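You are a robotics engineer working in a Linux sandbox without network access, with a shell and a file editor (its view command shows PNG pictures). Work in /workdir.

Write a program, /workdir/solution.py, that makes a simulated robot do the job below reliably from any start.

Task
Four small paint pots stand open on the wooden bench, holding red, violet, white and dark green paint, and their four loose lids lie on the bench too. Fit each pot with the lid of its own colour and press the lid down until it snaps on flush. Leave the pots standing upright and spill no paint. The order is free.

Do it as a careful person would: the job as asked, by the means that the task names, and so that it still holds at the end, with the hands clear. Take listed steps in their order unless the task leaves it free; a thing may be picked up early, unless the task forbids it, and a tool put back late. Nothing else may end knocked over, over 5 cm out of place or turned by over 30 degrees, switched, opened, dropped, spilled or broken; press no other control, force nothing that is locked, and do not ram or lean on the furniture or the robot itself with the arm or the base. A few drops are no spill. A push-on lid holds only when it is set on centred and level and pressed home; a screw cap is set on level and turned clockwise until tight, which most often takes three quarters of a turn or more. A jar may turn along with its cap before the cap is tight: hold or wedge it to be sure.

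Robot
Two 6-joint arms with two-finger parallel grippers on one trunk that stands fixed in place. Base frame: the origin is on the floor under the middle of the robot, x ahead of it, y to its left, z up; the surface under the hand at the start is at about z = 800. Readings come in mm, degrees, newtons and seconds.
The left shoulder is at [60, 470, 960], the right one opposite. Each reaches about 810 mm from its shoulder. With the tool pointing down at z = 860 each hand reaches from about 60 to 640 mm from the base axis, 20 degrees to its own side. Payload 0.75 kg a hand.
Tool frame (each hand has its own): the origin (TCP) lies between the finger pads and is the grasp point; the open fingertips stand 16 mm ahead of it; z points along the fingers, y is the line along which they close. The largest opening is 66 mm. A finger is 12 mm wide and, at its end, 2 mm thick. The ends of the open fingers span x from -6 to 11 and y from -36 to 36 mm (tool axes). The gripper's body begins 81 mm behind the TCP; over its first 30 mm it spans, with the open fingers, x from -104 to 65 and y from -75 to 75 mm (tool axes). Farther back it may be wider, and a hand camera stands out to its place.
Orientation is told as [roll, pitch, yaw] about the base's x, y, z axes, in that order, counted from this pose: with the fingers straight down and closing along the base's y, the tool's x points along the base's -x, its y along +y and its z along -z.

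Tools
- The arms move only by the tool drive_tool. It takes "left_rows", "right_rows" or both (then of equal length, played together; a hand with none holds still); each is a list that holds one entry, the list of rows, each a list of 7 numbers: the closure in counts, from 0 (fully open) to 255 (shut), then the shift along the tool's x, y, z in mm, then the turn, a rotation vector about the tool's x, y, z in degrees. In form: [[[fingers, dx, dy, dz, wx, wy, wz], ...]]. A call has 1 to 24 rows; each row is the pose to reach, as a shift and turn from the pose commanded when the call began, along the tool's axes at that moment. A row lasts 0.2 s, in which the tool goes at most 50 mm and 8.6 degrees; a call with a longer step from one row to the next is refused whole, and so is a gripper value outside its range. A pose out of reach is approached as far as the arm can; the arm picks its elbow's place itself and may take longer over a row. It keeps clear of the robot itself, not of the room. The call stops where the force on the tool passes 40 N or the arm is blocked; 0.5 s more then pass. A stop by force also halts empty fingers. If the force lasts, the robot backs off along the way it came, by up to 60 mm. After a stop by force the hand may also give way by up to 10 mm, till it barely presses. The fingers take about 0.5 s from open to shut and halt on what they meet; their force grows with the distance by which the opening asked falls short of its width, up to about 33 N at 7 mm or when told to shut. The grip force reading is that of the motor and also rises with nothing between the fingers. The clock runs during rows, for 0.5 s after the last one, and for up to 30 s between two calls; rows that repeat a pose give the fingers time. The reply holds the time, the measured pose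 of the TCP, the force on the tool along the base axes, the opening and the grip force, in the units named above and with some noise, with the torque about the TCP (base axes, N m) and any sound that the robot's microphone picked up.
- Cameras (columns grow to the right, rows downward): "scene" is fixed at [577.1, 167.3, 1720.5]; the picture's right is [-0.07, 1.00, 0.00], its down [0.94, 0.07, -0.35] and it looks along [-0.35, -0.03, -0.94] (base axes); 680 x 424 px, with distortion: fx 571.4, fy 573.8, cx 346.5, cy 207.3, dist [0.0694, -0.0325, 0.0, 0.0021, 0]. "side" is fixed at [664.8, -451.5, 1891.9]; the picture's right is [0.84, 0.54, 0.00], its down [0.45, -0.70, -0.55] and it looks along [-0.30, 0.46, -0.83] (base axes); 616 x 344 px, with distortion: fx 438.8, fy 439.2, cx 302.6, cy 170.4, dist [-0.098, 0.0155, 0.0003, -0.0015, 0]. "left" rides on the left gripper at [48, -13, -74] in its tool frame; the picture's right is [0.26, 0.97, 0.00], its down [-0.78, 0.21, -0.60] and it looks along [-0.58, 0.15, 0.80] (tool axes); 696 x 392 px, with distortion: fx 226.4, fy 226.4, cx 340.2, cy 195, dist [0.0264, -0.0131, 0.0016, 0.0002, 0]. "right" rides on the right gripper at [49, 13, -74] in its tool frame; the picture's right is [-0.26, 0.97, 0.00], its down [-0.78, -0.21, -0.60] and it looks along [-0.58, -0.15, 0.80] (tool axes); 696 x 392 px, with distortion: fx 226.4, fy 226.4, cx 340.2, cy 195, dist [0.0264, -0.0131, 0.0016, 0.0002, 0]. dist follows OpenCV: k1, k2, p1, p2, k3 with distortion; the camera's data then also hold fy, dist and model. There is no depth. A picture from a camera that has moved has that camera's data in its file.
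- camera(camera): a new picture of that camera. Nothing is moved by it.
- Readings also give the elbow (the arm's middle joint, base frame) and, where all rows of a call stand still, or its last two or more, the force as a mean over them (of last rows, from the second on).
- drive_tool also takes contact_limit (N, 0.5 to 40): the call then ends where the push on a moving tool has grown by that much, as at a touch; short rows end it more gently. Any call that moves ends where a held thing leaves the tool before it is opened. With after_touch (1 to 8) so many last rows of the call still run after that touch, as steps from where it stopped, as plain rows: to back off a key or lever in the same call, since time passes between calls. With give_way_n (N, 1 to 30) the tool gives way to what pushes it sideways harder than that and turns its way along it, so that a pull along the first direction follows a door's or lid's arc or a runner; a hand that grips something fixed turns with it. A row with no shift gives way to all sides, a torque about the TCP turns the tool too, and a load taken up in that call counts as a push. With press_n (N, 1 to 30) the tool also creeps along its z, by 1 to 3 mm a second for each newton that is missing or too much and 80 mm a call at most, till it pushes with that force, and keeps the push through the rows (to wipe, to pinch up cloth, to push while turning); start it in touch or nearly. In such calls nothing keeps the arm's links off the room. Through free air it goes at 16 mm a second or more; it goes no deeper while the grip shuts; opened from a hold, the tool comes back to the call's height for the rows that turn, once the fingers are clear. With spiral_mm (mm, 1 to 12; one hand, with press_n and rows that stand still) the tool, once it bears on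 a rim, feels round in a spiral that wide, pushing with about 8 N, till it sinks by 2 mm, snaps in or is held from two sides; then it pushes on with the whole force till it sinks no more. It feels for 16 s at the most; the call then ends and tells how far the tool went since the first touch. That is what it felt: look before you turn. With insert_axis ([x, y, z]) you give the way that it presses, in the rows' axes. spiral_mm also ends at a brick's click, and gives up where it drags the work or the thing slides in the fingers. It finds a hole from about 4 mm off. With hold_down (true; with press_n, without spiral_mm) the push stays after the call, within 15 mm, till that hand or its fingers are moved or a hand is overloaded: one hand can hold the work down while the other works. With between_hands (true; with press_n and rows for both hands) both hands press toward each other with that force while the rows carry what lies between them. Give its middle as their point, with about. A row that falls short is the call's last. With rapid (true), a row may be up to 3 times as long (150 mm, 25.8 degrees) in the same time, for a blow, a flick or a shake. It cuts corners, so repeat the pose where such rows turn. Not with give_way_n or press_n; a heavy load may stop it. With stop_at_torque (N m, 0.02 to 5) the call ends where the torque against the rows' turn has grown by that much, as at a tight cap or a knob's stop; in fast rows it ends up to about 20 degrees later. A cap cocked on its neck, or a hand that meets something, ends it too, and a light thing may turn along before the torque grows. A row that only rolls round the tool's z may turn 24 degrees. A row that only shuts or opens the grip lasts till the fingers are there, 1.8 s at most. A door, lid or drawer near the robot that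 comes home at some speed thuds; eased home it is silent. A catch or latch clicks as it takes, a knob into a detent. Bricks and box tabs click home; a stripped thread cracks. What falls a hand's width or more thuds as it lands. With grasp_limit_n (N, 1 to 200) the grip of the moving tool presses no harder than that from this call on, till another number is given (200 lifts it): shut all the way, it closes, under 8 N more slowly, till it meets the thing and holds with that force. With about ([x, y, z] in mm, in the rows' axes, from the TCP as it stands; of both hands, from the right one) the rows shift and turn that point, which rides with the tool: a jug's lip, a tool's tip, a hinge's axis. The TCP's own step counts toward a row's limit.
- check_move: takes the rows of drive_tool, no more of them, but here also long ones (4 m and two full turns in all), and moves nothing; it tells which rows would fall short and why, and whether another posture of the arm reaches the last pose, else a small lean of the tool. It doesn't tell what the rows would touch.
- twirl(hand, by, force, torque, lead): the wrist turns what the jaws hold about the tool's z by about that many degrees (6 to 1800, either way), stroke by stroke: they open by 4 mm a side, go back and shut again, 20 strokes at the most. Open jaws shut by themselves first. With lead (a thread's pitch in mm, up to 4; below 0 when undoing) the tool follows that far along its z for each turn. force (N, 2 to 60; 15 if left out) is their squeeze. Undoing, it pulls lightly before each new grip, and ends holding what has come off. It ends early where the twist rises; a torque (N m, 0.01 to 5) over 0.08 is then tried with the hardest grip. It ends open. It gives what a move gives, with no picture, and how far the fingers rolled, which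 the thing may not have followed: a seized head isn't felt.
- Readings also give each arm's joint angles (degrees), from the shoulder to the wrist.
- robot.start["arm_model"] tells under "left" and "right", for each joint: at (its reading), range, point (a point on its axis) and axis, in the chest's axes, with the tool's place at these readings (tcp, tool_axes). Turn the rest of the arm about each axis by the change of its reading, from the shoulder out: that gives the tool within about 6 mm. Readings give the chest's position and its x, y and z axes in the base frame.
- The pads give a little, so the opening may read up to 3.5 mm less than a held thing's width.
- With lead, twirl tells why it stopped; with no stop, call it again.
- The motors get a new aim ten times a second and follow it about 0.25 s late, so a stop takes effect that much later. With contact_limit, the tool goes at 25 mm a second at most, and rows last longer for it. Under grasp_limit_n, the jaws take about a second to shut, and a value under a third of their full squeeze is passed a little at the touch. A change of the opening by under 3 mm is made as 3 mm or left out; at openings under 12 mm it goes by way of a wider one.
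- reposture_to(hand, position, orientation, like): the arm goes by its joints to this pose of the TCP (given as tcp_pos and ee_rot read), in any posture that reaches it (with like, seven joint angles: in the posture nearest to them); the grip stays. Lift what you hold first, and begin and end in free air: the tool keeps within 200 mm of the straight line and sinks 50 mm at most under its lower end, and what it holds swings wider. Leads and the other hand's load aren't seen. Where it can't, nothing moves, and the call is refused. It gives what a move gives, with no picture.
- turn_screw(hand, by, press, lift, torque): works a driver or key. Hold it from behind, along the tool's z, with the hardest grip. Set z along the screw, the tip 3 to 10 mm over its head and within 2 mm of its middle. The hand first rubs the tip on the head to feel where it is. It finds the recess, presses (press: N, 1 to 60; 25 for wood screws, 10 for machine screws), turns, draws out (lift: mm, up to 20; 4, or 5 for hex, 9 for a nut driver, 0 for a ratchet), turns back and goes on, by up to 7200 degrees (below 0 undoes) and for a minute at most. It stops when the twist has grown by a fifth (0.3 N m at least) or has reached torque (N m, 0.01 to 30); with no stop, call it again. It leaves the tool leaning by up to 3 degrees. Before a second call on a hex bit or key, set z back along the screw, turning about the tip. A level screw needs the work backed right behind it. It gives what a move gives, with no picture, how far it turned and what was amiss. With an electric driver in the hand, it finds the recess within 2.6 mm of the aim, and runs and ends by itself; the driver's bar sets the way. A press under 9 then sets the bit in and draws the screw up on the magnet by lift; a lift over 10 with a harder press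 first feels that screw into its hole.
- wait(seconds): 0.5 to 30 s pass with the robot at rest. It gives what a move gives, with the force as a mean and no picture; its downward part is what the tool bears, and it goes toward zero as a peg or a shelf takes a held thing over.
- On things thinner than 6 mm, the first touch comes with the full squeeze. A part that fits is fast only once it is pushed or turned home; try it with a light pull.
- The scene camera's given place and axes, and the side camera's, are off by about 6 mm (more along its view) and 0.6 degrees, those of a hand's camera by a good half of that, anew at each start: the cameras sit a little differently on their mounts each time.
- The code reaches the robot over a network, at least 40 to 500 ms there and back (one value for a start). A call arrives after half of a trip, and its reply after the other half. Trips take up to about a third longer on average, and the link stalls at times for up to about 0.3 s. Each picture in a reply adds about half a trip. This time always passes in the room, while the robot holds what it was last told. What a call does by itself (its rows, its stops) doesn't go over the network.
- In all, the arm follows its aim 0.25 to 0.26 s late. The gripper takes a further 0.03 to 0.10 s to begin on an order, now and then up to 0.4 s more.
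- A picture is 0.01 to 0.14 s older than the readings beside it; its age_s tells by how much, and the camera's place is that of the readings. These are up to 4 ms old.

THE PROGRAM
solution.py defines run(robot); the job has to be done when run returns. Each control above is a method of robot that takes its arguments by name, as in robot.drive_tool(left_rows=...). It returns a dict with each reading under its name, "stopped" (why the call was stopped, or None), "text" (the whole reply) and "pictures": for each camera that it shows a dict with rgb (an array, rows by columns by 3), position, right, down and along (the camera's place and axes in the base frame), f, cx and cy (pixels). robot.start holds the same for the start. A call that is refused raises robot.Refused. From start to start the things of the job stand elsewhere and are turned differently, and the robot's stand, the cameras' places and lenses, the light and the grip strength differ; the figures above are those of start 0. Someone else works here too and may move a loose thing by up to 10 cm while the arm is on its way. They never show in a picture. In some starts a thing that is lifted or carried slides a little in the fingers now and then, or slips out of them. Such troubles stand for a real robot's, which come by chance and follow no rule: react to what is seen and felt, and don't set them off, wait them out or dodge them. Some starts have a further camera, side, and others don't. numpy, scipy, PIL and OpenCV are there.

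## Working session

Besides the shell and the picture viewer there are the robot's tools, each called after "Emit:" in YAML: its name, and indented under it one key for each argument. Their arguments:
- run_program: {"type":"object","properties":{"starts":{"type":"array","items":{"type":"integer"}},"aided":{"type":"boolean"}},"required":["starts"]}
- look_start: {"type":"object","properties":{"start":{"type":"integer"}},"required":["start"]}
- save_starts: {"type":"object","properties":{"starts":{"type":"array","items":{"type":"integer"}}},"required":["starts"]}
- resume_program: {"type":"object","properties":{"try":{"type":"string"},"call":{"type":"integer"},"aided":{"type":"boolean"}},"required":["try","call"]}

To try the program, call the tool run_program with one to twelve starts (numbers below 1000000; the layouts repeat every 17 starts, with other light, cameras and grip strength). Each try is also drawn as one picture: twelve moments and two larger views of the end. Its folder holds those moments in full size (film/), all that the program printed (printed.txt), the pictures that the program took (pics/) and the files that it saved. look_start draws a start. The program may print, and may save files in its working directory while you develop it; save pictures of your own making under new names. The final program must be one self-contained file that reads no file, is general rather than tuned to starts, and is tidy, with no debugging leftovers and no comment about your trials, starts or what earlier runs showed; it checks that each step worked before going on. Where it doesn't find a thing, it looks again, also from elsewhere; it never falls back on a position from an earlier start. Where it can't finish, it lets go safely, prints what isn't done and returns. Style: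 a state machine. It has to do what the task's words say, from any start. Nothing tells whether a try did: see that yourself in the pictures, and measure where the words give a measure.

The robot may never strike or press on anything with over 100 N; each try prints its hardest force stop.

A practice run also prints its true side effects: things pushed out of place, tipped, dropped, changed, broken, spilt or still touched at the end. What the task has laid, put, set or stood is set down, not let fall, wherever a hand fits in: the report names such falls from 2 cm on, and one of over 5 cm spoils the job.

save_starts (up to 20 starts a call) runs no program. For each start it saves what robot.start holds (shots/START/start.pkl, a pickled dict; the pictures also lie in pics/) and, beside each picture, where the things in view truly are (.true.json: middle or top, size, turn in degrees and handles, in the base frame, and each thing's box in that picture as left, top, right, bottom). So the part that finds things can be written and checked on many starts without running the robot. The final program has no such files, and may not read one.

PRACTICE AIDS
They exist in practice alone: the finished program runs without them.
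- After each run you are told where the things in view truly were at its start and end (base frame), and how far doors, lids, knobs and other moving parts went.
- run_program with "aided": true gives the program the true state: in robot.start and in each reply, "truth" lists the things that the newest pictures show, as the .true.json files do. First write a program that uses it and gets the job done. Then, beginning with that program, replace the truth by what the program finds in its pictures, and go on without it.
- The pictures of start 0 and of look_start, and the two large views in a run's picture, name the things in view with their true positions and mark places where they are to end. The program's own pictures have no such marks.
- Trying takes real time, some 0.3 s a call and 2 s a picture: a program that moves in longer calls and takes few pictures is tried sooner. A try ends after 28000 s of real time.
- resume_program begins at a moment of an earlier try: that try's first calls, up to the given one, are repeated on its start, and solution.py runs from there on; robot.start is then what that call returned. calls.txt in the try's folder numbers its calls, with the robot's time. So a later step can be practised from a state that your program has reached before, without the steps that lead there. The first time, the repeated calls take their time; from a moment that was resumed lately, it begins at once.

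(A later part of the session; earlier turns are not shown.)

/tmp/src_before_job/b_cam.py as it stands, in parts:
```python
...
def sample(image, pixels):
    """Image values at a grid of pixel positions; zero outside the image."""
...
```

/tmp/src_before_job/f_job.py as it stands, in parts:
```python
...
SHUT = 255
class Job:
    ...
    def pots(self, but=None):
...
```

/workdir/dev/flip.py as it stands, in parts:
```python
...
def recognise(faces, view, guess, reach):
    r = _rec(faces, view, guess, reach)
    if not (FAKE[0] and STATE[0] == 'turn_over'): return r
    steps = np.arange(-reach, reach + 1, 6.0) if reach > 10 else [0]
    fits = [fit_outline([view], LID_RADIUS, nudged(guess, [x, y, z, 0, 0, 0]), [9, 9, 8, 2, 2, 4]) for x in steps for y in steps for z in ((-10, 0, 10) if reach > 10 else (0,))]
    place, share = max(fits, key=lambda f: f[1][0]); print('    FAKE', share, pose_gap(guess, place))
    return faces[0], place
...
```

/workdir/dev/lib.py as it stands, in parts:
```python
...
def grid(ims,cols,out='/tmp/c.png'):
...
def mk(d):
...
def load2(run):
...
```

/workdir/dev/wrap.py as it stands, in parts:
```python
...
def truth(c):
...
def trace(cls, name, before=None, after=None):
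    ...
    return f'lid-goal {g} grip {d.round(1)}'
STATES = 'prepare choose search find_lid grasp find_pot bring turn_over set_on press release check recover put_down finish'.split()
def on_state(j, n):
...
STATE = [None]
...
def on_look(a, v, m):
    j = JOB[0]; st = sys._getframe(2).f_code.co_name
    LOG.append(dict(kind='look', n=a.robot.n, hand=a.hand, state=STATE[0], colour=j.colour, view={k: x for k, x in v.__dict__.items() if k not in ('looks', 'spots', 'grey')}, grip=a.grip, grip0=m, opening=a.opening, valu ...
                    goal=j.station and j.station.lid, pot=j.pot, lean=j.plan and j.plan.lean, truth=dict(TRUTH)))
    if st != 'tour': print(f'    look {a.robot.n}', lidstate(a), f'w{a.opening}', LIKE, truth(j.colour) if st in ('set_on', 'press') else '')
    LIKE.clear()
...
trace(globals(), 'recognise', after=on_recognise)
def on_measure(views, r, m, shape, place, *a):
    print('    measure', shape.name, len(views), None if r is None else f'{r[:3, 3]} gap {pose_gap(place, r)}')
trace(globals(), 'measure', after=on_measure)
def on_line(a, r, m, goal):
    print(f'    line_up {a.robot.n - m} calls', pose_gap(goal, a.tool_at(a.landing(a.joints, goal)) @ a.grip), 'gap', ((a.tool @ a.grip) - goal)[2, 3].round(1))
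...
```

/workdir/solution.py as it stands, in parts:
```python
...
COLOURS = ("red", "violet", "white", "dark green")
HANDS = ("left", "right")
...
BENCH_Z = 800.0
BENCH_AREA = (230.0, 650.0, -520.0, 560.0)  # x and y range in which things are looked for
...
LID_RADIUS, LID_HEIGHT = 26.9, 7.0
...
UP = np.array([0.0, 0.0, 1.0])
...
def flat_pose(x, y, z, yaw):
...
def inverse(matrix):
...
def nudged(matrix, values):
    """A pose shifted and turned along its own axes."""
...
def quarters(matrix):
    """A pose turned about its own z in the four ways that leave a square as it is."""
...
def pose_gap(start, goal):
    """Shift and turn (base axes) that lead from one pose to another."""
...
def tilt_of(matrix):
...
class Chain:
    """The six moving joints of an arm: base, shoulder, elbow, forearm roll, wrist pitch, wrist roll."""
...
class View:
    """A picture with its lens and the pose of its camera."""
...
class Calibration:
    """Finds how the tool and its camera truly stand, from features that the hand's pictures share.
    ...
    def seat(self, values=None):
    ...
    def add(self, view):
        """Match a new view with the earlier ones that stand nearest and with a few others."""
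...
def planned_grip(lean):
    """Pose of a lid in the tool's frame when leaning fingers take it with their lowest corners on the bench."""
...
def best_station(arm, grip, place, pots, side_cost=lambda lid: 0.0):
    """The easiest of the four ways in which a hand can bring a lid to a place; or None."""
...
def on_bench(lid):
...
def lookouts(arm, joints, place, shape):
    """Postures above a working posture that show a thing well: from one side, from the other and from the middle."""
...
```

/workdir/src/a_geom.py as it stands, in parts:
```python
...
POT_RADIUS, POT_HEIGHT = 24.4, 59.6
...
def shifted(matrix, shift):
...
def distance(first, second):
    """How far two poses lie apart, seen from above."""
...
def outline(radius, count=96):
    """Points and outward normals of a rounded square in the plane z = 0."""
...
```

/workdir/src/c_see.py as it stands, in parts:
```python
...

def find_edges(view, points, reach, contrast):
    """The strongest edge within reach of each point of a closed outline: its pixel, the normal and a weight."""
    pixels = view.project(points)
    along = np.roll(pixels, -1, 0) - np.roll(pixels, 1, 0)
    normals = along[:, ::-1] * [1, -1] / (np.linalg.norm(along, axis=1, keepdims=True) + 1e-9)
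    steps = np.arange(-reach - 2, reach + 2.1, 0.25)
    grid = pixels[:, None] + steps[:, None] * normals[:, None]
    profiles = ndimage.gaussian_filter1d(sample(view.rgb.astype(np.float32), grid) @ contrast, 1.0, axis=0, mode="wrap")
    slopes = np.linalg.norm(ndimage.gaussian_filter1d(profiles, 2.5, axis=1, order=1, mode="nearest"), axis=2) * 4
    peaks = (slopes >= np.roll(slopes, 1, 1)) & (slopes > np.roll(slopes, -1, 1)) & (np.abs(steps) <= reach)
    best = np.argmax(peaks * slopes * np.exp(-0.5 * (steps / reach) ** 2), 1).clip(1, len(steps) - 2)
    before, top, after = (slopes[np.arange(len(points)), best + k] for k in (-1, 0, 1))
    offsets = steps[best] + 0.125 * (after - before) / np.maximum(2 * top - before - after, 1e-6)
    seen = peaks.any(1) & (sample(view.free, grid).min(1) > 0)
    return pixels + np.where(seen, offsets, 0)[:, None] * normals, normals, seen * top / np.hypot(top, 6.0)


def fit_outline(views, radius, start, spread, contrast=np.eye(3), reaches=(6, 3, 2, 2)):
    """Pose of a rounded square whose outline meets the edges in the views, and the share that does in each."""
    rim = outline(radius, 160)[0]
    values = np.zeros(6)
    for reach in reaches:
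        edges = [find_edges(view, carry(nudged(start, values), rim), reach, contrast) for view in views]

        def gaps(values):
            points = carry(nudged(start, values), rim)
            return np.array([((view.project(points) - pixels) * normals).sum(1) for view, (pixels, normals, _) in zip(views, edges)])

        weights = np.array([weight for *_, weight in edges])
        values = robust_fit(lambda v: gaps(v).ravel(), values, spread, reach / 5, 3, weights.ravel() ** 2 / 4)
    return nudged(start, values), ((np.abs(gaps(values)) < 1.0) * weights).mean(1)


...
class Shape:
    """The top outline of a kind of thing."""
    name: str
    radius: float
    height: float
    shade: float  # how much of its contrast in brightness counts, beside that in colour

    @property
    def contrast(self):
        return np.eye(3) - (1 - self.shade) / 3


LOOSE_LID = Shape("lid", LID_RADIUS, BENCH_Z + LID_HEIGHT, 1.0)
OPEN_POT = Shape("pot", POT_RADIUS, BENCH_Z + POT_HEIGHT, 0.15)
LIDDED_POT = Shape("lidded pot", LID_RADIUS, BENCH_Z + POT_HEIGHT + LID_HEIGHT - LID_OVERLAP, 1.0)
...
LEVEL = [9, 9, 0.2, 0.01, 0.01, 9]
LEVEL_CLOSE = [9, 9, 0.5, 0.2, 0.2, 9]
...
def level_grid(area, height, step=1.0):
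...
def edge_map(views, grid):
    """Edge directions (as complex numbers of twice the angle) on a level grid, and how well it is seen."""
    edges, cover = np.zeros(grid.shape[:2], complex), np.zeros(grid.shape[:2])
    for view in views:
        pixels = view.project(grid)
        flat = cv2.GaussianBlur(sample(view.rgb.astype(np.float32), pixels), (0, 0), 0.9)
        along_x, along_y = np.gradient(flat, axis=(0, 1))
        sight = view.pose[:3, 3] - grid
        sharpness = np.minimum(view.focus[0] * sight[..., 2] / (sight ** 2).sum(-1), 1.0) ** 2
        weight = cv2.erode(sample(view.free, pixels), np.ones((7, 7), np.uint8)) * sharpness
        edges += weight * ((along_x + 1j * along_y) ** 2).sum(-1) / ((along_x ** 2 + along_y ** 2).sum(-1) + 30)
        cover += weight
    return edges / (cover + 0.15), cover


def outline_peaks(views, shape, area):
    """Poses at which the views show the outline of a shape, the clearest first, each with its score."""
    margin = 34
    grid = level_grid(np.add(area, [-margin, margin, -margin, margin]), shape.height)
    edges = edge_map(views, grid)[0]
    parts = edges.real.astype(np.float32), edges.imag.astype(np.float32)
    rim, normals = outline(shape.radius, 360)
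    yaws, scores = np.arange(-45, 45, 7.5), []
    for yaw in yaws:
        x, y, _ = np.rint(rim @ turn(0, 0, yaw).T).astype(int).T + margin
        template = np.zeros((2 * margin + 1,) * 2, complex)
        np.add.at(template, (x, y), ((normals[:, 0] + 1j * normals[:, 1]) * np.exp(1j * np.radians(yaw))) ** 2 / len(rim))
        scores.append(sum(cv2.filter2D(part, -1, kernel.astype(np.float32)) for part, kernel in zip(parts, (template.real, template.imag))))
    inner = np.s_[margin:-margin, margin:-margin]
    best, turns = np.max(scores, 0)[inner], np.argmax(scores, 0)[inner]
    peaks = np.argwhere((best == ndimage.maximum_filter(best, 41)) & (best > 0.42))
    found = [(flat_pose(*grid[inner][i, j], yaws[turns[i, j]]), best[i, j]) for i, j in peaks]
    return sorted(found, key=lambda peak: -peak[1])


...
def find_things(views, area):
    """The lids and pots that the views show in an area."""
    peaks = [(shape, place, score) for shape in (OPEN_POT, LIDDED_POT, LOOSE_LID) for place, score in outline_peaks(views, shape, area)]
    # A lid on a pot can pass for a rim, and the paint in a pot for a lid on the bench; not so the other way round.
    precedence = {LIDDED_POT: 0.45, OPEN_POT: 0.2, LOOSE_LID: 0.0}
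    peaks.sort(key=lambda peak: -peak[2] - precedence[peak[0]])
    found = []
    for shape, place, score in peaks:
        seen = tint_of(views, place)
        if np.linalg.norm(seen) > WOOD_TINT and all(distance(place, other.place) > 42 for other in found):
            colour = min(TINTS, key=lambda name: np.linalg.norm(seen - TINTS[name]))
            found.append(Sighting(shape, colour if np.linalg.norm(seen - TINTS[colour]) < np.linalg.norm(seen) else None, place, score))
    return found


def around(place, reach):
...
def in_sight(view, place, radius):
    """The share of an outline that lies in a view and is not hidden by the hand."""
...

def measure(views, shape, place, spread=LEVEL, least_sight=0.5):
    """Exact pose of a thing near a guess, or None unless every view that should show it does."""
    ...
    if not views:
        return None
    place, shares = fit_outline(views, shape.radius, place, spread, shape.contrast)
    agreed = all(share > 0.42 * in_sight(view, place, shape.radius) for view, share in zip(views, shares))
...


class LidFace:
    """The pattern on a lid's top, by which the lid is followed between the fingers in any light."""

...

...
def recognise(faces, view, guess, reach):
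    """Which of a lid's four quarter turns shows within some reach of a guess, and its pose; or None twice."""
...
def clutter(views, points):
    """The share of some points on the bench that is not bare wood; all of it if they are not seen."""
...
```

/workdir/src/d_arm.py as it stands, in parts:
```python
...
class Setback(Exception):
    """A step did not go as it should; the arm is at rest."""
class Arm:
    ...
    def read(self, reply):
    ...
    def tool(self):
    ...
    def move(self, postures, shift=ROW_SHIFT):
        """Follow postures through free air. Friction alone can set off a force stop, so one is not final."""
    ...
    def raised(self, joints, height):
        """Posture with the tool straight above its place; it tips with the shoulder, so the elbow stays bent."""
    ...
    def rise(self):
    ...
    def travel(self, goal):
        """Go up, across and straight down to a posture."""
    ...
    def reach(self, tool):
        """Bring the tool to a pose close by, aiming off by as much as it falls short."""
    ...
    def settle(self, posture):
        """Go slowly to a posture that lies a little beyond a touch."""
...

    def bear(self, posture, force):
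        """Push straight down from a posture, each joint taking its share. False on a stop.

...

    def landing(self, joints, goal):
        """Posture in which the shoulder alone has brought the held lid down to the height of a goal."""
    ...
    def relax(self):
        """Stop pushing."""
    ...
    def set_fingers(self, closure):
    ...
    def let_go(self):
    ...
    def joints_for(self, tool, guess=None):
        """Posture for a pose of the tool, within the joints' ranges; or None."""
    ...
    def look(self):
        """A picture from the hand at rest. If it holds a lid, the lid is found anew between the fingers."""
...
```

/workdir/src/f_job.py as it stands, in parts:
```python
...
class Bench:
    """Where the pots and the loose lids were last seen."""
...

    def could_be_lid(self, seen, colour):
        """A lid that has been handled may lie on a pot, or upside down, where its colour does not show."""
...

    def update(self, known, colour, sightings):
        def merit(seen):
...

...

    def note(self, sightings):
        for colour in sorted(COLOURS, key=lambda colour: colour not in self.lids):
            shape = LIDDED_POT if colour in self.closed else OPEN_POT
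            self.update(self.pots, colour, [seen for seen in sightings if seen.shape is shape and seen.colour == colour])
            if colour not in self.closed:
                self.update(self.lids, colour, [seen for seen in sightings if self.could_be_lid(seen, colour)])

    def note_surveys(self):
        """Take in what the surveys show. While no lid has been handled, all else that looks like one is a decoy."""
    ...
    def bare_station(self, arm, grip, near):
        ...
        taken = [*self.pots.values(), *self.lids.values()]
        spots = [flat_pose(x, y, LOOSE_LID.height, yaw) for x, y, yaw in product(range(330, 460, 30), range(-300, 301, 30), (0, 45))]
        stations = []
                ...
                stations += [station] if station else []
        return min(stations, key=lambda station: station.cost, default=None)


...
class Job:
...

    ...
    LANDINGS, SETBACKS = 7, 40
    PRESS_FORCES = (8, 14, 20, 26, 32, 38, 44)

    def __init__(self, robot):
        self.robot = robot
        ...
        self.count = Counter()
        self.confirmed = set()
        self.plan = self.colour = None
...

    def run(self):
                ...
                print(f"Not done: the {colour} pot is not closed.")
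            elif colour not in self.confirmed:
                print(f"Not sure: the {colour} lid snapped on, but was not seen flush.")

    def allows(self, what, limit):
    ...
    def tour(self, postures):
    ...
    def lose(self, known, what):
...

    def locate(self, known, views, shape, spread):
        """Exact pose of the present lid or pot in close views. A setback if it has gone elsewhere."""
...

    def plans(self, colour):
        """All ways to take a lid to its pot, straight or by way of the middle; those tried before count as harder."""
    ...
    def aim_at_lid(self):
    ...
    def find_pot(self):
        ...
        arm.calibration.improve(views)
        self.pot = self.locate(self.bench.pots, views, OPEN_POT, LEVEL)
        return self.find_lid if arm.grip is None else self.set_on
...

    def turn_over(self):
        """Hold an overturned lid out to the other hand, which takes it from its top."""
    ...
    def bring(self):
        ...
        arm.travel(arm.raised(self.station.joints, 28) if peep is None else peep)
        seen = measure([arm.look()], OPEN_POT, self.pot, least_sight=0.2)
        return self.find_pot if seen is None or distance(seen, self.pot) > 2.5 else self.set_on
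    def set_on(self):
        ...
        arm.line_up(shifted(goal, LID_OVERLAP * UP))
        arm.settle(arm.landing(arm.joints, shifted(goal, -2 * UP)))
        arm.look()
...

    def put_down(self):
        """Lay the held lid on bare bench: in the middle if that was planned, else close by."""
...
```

```bash
cd /workdir && python3 - <<'EOF'
def sub(path, old, new):
    s=open(path).read(); assert s.count(old)==1,(path,old,s.count(old)); open(path,'w').write(s.replace(old,new))
C='src/c_see.py'
sub(C,'''    """Edge directions (as complex numbers of twice the angle) on a level grid, and how well it is seen."""
''','''    """Directions of the edges in colour (as complex numbers of twice the angle) on a level grid."""
''')
sub(C,'''        flat = cv2.GaussianBlur(sample(view.rgb.astype(np.float32), pixels), (0, 0), 0.9)
''','''        flat = cv2.GaussianBlur(np.log(sample(view.rgb.astype(np.float32), pixels) + 8) @ contrast(0.1), (0, 0), 1.3)
''')
sub(C,'.sum(-1) + 30)','.sum(-1) + 0.015 ** 2)')
sub(C,'return edges / (cover + 0.15), cover','return edges / (cover + 0.15)')
sub(C,'edges = edge_map(views, grid)[0]','edges = edge_map(views, grid)')
sub(C,'''    shade: float  # how much of its contrast in brightness counts, beside that in colour

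    @property
    def contrast(self):
        return np.eye(3) - (1 - self.shade) / 3
''','''    shade: float  # how much its contrast in brightness counts when it is measured
''')
sub(C,'''def find_edges(view, points, reach, contrast):''','''def contrast(shade):
    """Matrix that keeps differences in colour and only a share of those in brightness."""
    return np.eye(3) - (1 - shade) / 3


def find_edges(view, points, reach, shade):''')
sub(C,'grid) @ contrast, 1.0','grid) @ contrast(shade), 1.0')
sub(C,'def fit_outline(views, radius, start, spread, contrast=np.eye(3), reaches=(6, 3, 2, 2)):','def fit_outline(views, shape, start, spread):')
sub(C,'''    """Pose of a rounded square whose outline meets the edges in the views, and the share that does in each."""
    rim = outline(radius, 160)[0]''','''    """Pose of a shape whose outline meets the edges in the views, and the share that does in each."""
    rim = outline(shape.radius, 160)[0]''')
sub(C,'for reach in reaches:','for reach in (6, 3, 2, 2):')
sub(C,'rim), reach, contrast) for','rim), reach, shape.shade) for')
sub(C,'fit_outline(views, shape.radius, place, spread, shape.contrast)','fit_outline(views, shape, place, spread)')
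sub(C,'''    # A lid on a pot can pass for a rim, and the paint in a pot for a lid on the bench; not so the other way round.
    precedence = {LIDDED_POT: 0.45, OPEN_POT: 0.2, LOOSE_LID: 0.0}
''','''    # The top of a lid on a pot can pass for a rim, and the paint in a pot for a lid on the bench.
    precedence = {LIDDED_POT: 0.28, OPEN_POT: 0.2, LOOSE_LID: 0.0}
''')
EOF
cd dev; cat > t35.py <<'EOF'
from lib import *
# shares of outline fits at true places, by shape and state
from collections import defaultdict
S=defaultdict(list)
for run in sys.argv[1:]:
    D=load2(run); L=[e for e in D['log'] if e['kind']=='look']
    for e in L:
        v=mk(e['view'])
        if e['state']=='bring' and e['pot'] is not None:
            s=in_sight(v,e['pot'],POT_RADIUS)
            if s>0.2:
                p,sh=fit_outline([v],OPEN_POT,e['pot'],LEVEL); S['peep'].append((sh[0]/s,s))
                for d in (8,15,30,70):
                    for a in (0,100,200,300):
                        q=shifted(e['pot'],[d*np.cos(np.radians(a)),d*np.sin(np.radians(a)),0]); s=in_sight(v,q,POT_RADIUS)
                        if s>0.2:
                            p,sh=fit_outline([v],OPEN_POT,q,LEVEL)
                            if distance(p,q)<2.5: S['peep off',d].append((sh[0]/s,s))
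    for k,e in enumerate(L):
        if e['state']=='find_pot' and L[k+1]['state']!='find_pot' and L[k+1]['pot'] is not None and L[k+1]['colour']==e['colour']:
            V=[mk(f['view']) for f in L[k-2:k+1] if f['state']=='find_pot']; P=L[k+1]['pot']
            V=[v for v in V if in_sight(v,P,POT_RADIUS)>0.5]
            p,sh=fit_outline(V,OPEN_POT,P,LEVEL); r=[x/in_sight(v,p,POT_RADIUS) for v,x in zip(V,sh)]
            S['pot',e['colour']].append((min(r),np.mean(r)))
for k in sorted(S,key=str): a=np.array(S[k]); print(k,len(a),np.percentile(a[:,0],[0,10,50,90,100]),np.percentile(a[:,1],[0,10,50,100]))
EOF
time python3 t35.py 020_start0 020_start2 020_start4 020_start7 022_start0 022_start2
```

```text
('peep off', 15) 94 [0.02 0.07 0.12 0.19 0.24] [0.31 0.34 0.44 0.75]
('peep off', 30) 80 [0.   0.06 0.11 0.19 0.26] [0.22 0.34 0.45 0.81]
('peep off', 70) 74 [0.02 0.07 0.12 0.28 0.48] [0.22 0.28 0.44 1.  ]
('peep off', 8) 96 [0.05 0.1  0.18 0.3  0.38] [0.34 0.41 0.48 0.72]
('pot', 'dark green') 7 [0.69 0.73 0.78 0.87 0.88] [0.76 0.77 0.82 0.89]
('pot', 'red') 8 [0.5  0.51 0.58 0.65 0.71] [0.62 0.62 0.68 0.75]
('pot', 'violet') 7 [0.55 0.58 0.71 0.75 0.76] [0.68 0.69 0.72 0.82]
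('pot', 'white') 7 [0.49 0.59 0.67 0.71 0.71] [0.64 0.68 0.73 0.76]
peep 26 [0.2  0.5  0.72 0.83 0.91] [0.44 0.45 0.53 0.66]
real	0m10.581s
user	0m9.993s
sys	0m0.632s
```

```bash
cd /workdir && python3 - <<'EOF'
def sub(path, old, new):
    s=open(path).read(); assert s.count(old)==1,(path,old,s.count(old)); open(path,'w').write(s.replace(old,new))
def between(path, a, b, new):
    s=open(path).read(); assert s.count(a)==1 and s.count(b)==1,(a,b); i,j=s.index(a),s.index(b); assert i<j; open(path,'w').write(s[:i]+new+s[j:])
C='src/c_see.py'
sub(C,'def outline_peaks(views, shape, area):','def outline_peaks(views, shape, area, least_score=0.42):')
sub(C,'(best > 0.42)','(best > least_score)')
between(C,'def measure(views','class LidFace','''def measure_pot(views, place, least_sight=0.5):
    """Exact pose of an open pot's rim near a guess, or None unless every view that should show it does."""
    views = [view for view in views if in_sight(view, place, POT_RADIUS) > least_sight]
    if not views:
        return None
    place, shares = fit_outline(views, OPEN_POT, place, LEVEL)
    agreed = all(share > 0.4 * in_sight(view, place, POT_RADIUS) for view, share in zip(views, shares))
    return place if agreed else None


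def measure_lid(view, place, spread):
    """Exact pose of a lid on the bench near a guess, turned as nearly like the guess as it can be; or None."""
    peaks = outline_peaks([view], LOOSE_LID, around(place, 10), least_score=0.35)
    if not peaks:
        return None
    start = min(quarters(peaks[0][0]), key=lambda turned: abs(pose_gap(place, turned)[5]))
    return fit_outline([view], LOOSE_LID, start, spread)[0]


''')
J='src/f_job.py'
sub(J,'''            shape = LIDDED_POT if colour in self.closed else OPEN_POT
            self.update(self.pots, colour, [seen for seen in sightings if seen.shape is shape and seen.colour == colour])
''','''            self.update(self.pots, colour, [seen for seen in sightings if self.could_be_pot(seen, colour)])
''')
between(J,'    def could_be_lid','    def update(','''    def is_adrift(self, colour):
        """A lid that has been handled and is not home may lie on any pot, or upside down with its colour faded."""
        return colour in self.faces and colour not in self.closed

    def could_be_pot(self, seen, colour):
        return seen.colour == colour and (seen.shape is OPEN_POT or seen.shape is LIDDED_POT and not self.is_adrift(colour))

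    def could_be_lid(self, seen, colour):
        if any(distance(seen.place, lid) < 25 for other, lid in self.lids.items() if other != colour):
            return False
        if self.is_adrift(colour):
            return seen.shape is LOOSE_LID or seen.shape is LIDDED_POT and seen.colour == colour
        return seen.shape is LOOSE_LID and seen.colour == colour

''')
between(J,'        spots = [flat_pose(x, y, LOOSE_LID','        return min(stations, key=lambda station: station.cost, default=None)','''        spots = [flat_pose(x, y, LOOSE_LID.height, yaw) for x, y, yaw in product(range(310, 470, 25), range(-350, 351, 25), (0, 45))]
        stations = []
        for spot in sorted(spots, key=lambda spot: distance(spot, near)):
            room = min((distance(spot, place) for place in taken), default=np.inf)
            if len(stations) < 50 and room > 72:
                litter = clutter(self.views[arm.hand], level_grid(around(spot, 42), BENCH_Z, 3.0))
                cost = 30 * litter + distance(spot, near) / 30 + max(90 - room, 0) / 6
                station = best_station(arm, grip, spot, self.pots.values(), lambda lid: cost)
                stations += [station] if station else []
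''')
between(J,'    def locate(','    def plans(','''    def has_moved(self, known, views):
        """Take in close views of the present lid or pot and of its surroundings."""
        expected = known[self.colour]
        self.bench.note(find_things(views, around(expected, 140)))
        return distance(known[self.colour], expected) > 20

    def examine_lid(self, view):
        """Exact pose of the lid below the hand, and its face unless it lies upside down."""
        faces, expected = self.bench.faces.get(self.colour), self.station.lid
        face, lid = recognise(faces, view, expected, 9) if faces else (None, None)
        if face and (lid[2, 3] > LOOSE_LID.height + 3 or tilt_of(lid) > 3):
            return lid, face
        overturned = faces and not face
        lid = measure_lid(view, expected, LEVEL if overturned else LEVEL_CLOSE) if on_bench(expected) else None
        if lid is None:
            raise self.lose(self.bench.lids, "lid")
        return lid, None if overturned else LidFace(view, lid)

    def lid_height(self):
        """How far the held lid stands above a closed one."""
        return (self.arm.tool @ self.arm.grip)[2, 3] - LIDDED_POT.height

    def lower_lid(self):
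        self.arm.settle(self.arm.landing(self.arm.joints, shifted(self.station.lid, -2 * UP)))

''')
between(J,'        self.pot = self.locate(','    def turn_over(','''        if self.has_moved(self.bench.pots, views):
            if arm.grip is not None and self.allows(("follow", self.colour), 3):
                return self.find_pot
            raise Setback(f"the {self.colour} pot has been moved")
        self.pot = measure_pot(views, self.bench.pots[self.colour])
        if self.pot is None:
            raise self.lose(self.bench.pots, "pot")
        self.bench.pots[self.colour] = self.pot
        return self.find_lid if arm.grip is None else self.set_on

    def find_lid(self):
        """See that the lid and what stands around it are still where they were."""
        self.aim_at_lid()
        views = self.tour(lookouts(self.arm, self.station.joints, self.bench.lids[self.colour], LOOSE_LID)[:2])
        if self.has_moved(self.bench.lids, views):
            raise Setback(f"the {self.colour} lid has been moved")
        self.aim_at_lid()
        return self.grasp

    def grasp(self):
        """Take the lid by two sides, with the fingertips down on the bench."""
        arm, grip = self.arm, planned_grip(self.plan.lean)
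        arm.travel(arm.raised(self.station.joints, 22))
        view = arm.look()
        lid, face = self.examine_lid(view)
        self.count["pick", self.colour] += 1
        self.count["landing"] = self.count["search", self.colour] = 0
        arm.descend(lid @ inverse(grip), touching=on_bench(lid))
        arm.set_fingers(SHUT)
        if abs(arm.opening - 2 * LID_RADIUS + 1) > 2.5:
            raise Setback(f"the fingers did not close on the {self.colour} lid")
        arm.grip, arm.face = grip, face
        arm.look()
        if (inverse(grip) @ arm.grip)[2, 3] < -4:
            arm.let_go()
            raise Setback(f"the fingers hold only the edge of the {self.colour} lid")
        self.bench.faces.setdefault(self.colour, [LidFace(view, turned) for turned in quarters(lid)])
        del self.bench.lids[self.colour]
        arm.rise()
        return self.turn_over if face is None else self.put_down if self.plan.relay else self.bring

''')
sub(J,'seen = measure([arm.look()], OPEN_POT, self.pot, least_sight=0.2)','seen = measure_pot([arm.look()], self.pot, least_sight=0.2)')
between(J,'        arm.settle(arm.landing(arm.joints, shifted(goal, -2 * UP)))','    def put_down(','''        self.lower_lid()
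        arm.look()
        lid, height = arm.tool @ arm.grip, self.lid_height()
        centred = distance(lid, goal) < (5 if height < self.SEATED else 2.2)
        return self.press if arm.snapped or centred and height < 5.5 and tilt_of(lid) < 5 else self.bring

    def press(self):
        """Press harder step by step until the lid snaps; not hard, though, on one that stays up on the rim."""
        arm, posture = self.arm, self.arm.joints
        rim_force = 20 if self.count["landing"] <= 2 else 26
        for force in self.PRESS_FORCES:
            if arm.snapped or not arm.bear(posture, force) or arm.snapped:
                break
            arm.look()
            if self.lid_height() < self.SUNK or self.lid_height() > self.SEATED and force >= rim_force:
                break
        arm.relax()
        if arm.snapped:
            return self.release
        if not self.SUNK <= self.lid_height() <= self.SEATED:
            return self.bring
        # A seated lid is never lifted again: if it holds after all, the pot would come with it.
        return self.regrip if self.allows(("regrip", self.colour), 2) else self.release

    def regrip(self):
        """Let a seated lid that will not snap settle by itself, and take hold of it again."""
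        arm = self.arm
        held = arm.grip, arm.face
        arm.let_go()
        arm.set_fingers(SHUT)
        arm.grip, arm.face = held
        arm.look()
        return self.press

    def release(self):
        arm = self.arm
        if arm.holds_lid and self.lid_height() > self.SEATED:
            self.lower_lid()
        self.bench.closed.add(self.colour)
        if not arm.snapped:
            self.doubts[self.colour] = "was pressed hard, but not heard to snap"
        arm.let_go()
        arm.rise()
        return self.check

    def check(self):
        """The lid has to be seen level and at the height of a closed one, from here or from elsewhere."""
        arm, goal = self.arm, self.station.lid
        for posture in [None, *lookouts(arm, arm.joints, goal, LIDDED_POT)]:
            view = arm.look() if posture is None else self.tour([posture])[0]
            lid = recognise(self.bench.faces[self.colour], view, goal, 10)[1]
            if lid is not None and abs(lid[2, 3] - goal[2, 3]) < 1.8 and tilt_of(lid) < 2.5:
                print(f"The {self.colour} lid sits flush on its pot.")
                return self.choose
        self.doubts[self.colour] = "was not seen flush"
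        return self.choose

''')
sub(J,'''            elif colour not in self.confirmed:
                print(f"Not sure: the {colour} lid snapped on, but was not seen flush.")''','''            elif colour in self.doubts:
                print(f"Not sure: the {colour} lid {self.doubts[colour]}.")''')
sub(J,'self.confirmed = set()','self.doubts = {}  # by colour')
sub(J,'''    PRESS_FORCES = (8, 14, 20, 26, 32, 38, 44)
''','''    PRESS_FORCES = (8, 14, 20, 26, 32, 38, 44)
    SUNK, SEATED = -4.0, 2.0  # between these heights, counted from a closed lid's, a lid has gone over the rim
''')
A='src/d_arm.py'
sub(A,'''    def bear(self''','''    def descend(self, tool, touching):
        """Come straight down on a pose from just above it; with touching, until the fingertips rest on the bench."""
        joints = self.joints_for(tool)
        if joints is None:
            raise Setback("the hand cannot get there")
        self.move([self.raised(joints, 8)], 6)
        if not touching:
            self.reach(tool)
            return
        for depth in (4.5, 8.5):
            if self.tool[2, 3] > tool[2, 3] + 1:
                self.settle(self.raised(joints, -depth))

    def bear(self''')
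# wrapper
W='dev/wrap.py'
s=open(W).read()
i,j=s.index('def on_measure'),s.index('def on_line')
s=s[:i]+'''def on_measure(views, r, m, place, *a):
    print('    measure', None if r is None else f'{r[:3, 3]} gap {pose_gap(place, r)}')
trace(globals(), 'measure_pot', after=on_measure); trace(globals(), 'measure_lid', after=on_measure)
'''+s[j:]
s=s.replace("press release check","press regrip release check")
s=s.replace("truth(j.colour) if st in ('set_on', 'press') else ''","truth(j.colour) if STATE[0] in ('set_on', 'press', 'regrip', 'check') else ''")
s=s.replace("if st != 'tour': print","if st != 'tour' and sys._getframe(3).f_code.co_name != 'tour': print")
open(W,'w').write(s)
F='dev/flip.py'
s=open(F).read().replace('fit_outline([view], LID_RADIUS,','fit_outline([view], LOOSE_LID,'); open(F,'w').write(s)
EOF
grep -n "listen\|\.listen" src/*.py; dev/mk.sh dev/wrap.py && python3 -m pyflakes solution.py 2>/dev/null | head; cd dev; cat > t36.py <<'EOF'
from lib import *
# initial surveys and pre-grasp views against the truth
for run in sys.argv[1:]:
    D=load2(run); L=[e for e in D['log'] if e['kind']=='look']; B=Bench()
    for h in HANDS:
        g=[e for e in L if e['state']=='prepare' and e['hand']==h]; nx=[e for e in L if e['hand']==h and e['n']>g[-1]['n']]
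        if not nx: continue
        ch=Chain(D['start'],h); cal=Calibration(ch,inverse(ch.tool)@View(D['start']['pictures'][h]).pose); cal.values=nx[0]['values']
        V=[mk(e['view']) for e in g]
        for v in V: v.pose=cal.tool(v.joints)@cal.seat()
        B.views[h]=V; T=g[-1]['truth']
    S=[s for V in B.views.values() for s in find_things(V,BENCH_AREA)]
    B.note_surveys()
    print(run,' '.join(f'{s.shape.name[:3]}{len(s.shape.name)}/{str(s.colour)[:3]}{s.score:.2f}' for s in S))
    print('   err',[round(float(np.linalg.norm(K[c][:2,3]-T[c+n]['centre'][:2])),1) if c in K else None for K,n in ((B.pots,' paint pot'),(B.lids,' pot lid')) for c in COLOURS],'decoys',[d[:2,3].tolist() for d in B.decoys])
    for e in L:
        if e['state']=='grasp' and e['grip'] is None and on_bench(e['goal']):
            v=mk(e['view']); g=nudged(e['goal'],[4,-5,0,0,0,6]); pk=outline_peaks([v],LOOSE_LID,around(g,10),0.2); r=measure_lid(v,g,LEVEL_CLOSE)
            print('     ',e['n'],e['colour'][:3],e['truth'][e['colour']+' pot lid']['tilt'],f'{pk[0][1]:.2f}',pose_gap(e['goal'],r).round(1))
EOF
time python3 t36.py 020_start0 020_start2 020_start4 020_start7 022_start0 022_start2
```

```text
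src/d_arm.py:50:            self.listen(reply)
src/d_arm.py:54:    def listen(self, reply):
src/d_arm.py:279:            self.listen(reply)
020_start0 pot3/vio0.91 pot3/whi0.83 pot3/red0.75 lid3/vio0.91 lid3/dar0.83 pot3/dar0.59 lid3/red0.72 lid3/whi0.63 pot3/dar0.90 pot3/whi0.79 lid3/whi0.88 lid3/dar0.63
   err [4.2, 6.4, 6.7, 12.0, 5.8, 5.7, 12.0, 6.3] decoys []
      56 whi 0 0.81 [ 0.3  0.2 -0.1 -0.   0.1 -0.2]
      97 dar 0 0.81 [ 0.3  0.2  0.  -0.   0.1 -0.1]
      137 vio 0 0.83 [ 0.2 -0.  -0.5  0.   0.  -0.2]
      183 red 0 0.67 [ 0.2 -0.3 -0.1  0.   0.  -0. ]
020_start2 pot3/vio0.90 pot3/red0.78 pot3/whi0.75 lid3/vio0.92 lid3/dar0.75 lid3/red0.73 lid3/whi0.47 pot3/dar0.93 pot3/whi0.83 lid3/whi0.89 pot3/vio0.68 lid3/dar0.80 lid3/red0.47
   err [5.0, 4.5, 1.0, 1.4, 4.1, 4.0, 0.0, 1.0] decoys []
      56 whi 0 0.83 [ 0.2  0.1 -0.2 -0.  -0.  -0.2]
      98 dar 0 0.82 [-0.3  0.2  0.  -0.1 -0.  -0. ]
      135 vio 0 0.83 [ 0.   0.1  0.2  0.   0.  -0. ]
      170 red 0 0.68 [ 0.   0.2  0.1 -0.   0.  -0.1]
020_start4 pot3/vio0.88 pot3/whi0.86 pot3/red0.77 lid3/vio0.91 lid3/dar0.70 lid3/red0.70 lid3/whi0.46 pot3/dar0.94 pot3/whi0.75 lid3/whi0.90 lid3/dar0.82
   err [8.2, 8.1, 8.1, 2.0, 9.1, 9.1, 2.2, 1.4] decoys []
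      56 dar 0 0.82 [-0.1 -0.2 -0.8 -0.1  0.  -0.4]
      98 red 0 0.68 [ 0.1  0.2 -0.9  0.   0.  -0.3]
      140 vio 0 0.84 [-0.1 -0.4 -0.4  0.  -0.   0.4]
      172 whi 0 0.83 [ 0.2  0.3 -0.1 -0.   0.1  0.2]
      196 whi 0 0.82 [ 0.2 -0.1  0.2  0.3  0.6 -0.2]
020_start7 pot3/vio0.90 pot3/whi0.80 pot3/red0.76 lid3/vio0.91 pot3/dar0.70 lid3/dar0.87 lid3/red0.75 lid3/whi0.72 lid3/dar0.44 pot3/dar0.74 lid3/whi0.89 lid3/dar0.78 lid10/whi0.49 pot3/dar0.44 lid3/red0.51
   err [2.0, 2.8, 3.6, 12.0, 3.2, 2.2, 11.3, 3.2] decoys [[564.0, -59.0], [417.0, -25.0]]
      57 red 0 0.64 [ 0.1 -0.1 -0.2 -0.  -0.  -0.3]
      98 vio 0 0.84 [-0.3  0.1  0.1  0.  -0.   0.4]
      137 dar 0 0.81 [-0.4  0.  -0.3 -0.1 -0.2 -0. ]
      177 whi 0 0.81 [-0.5  0.   0.3 -0.  -0.1  0.2]
      202 whi 0 0.82 [-0.1  0.2 -0.2 -0.   0.2  0. ]
022_start0 pot3/vio0.91 pot3/whi0.83 pot3/red0.76 lid3/vio0.91 lid3/dar0.83 pot3/dar0.60 lid3/red0.71 lid3/whi0.63 pot3/dar0.89 pot3/whi0.79 lid3/whi0.88 lid3/dar0.62
   err [4.1, 5.0, 5.7, 13.0, 5.0, 4.5, 12.0, 4.5] decoys []
      83 red 0 0.66 [-0.3  0.1 -0.5 -0.   0.  -0.3]
      135 vio 0 0.83 [ 0.2 -0.  -0.1  0.   0.  -0.2]
      187 whi 0 0.81 [-0.2  0.1 -0.  -0.   0.1  0.1]
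      234 dar 0 0.82 [ 0.1 -0.1  0.  -0.   0.  -0. ]
      274 red 180 0.67 [-0.5 -0.6  1.9  6.8  2.7 -6.5]
      328 red 0 0.68 [ 0.2  0.  -0.  -0.2 -0.   0.7]
      390 vio 180 0.82 [-0.8  0.7  4.4 -0.6 -2.9  0.9]
      444 vio 0 0.83 [ 0.3  0.1  0.5  0.2 -0.3 -0.1]
022_start2 pot3/vio0.90 pot3/whi0.76 pot3/red0.75 lid3/vio0.91 lid3/dar0.75 lid3/red0.73 lid3/whi0.47 pot3/dar0.93 pot3/whi0.83 lid3/whi0.89 pot3/vio0.67 lid3/dar0.80 lid3/red0.48
   err [5.7, 4.5, 1.0, 1.0, 3.2, 3.0, 0.0, 1.4] decoys []
      82 whi 0 0.83 [ 0.3  0.1  0.1 -0.  -0.  -0.1]
      140 red 0 0.71 [-0.2  0.1 -0.2 -0.   0.  -0.2]
      195 dar 0 0.82 [-0.1  0.2 -0.1 -0.  -0.   0. ]
      311 vio 0 0.83 [ 0.4 -0.   0.3  0.   0.1  0. ]
      515 whi 180 0.81 [ 0.2 -0.1  2.1 -7.2 -2.3 -0.4]
      573 whi 0 0.83 [-0.  -0.  -0.1  0.1 -0.4 -0.1]
      611 red 180 0.60 [0.3 0.6 2.4 7.5 2.9 0.9]
      661 red 0 0.73 [ 0.1  0.1  0.4  0.  -0.2  0.1]
real	2m12.732s
user	2m14.846s
sys	0m3.718s
```

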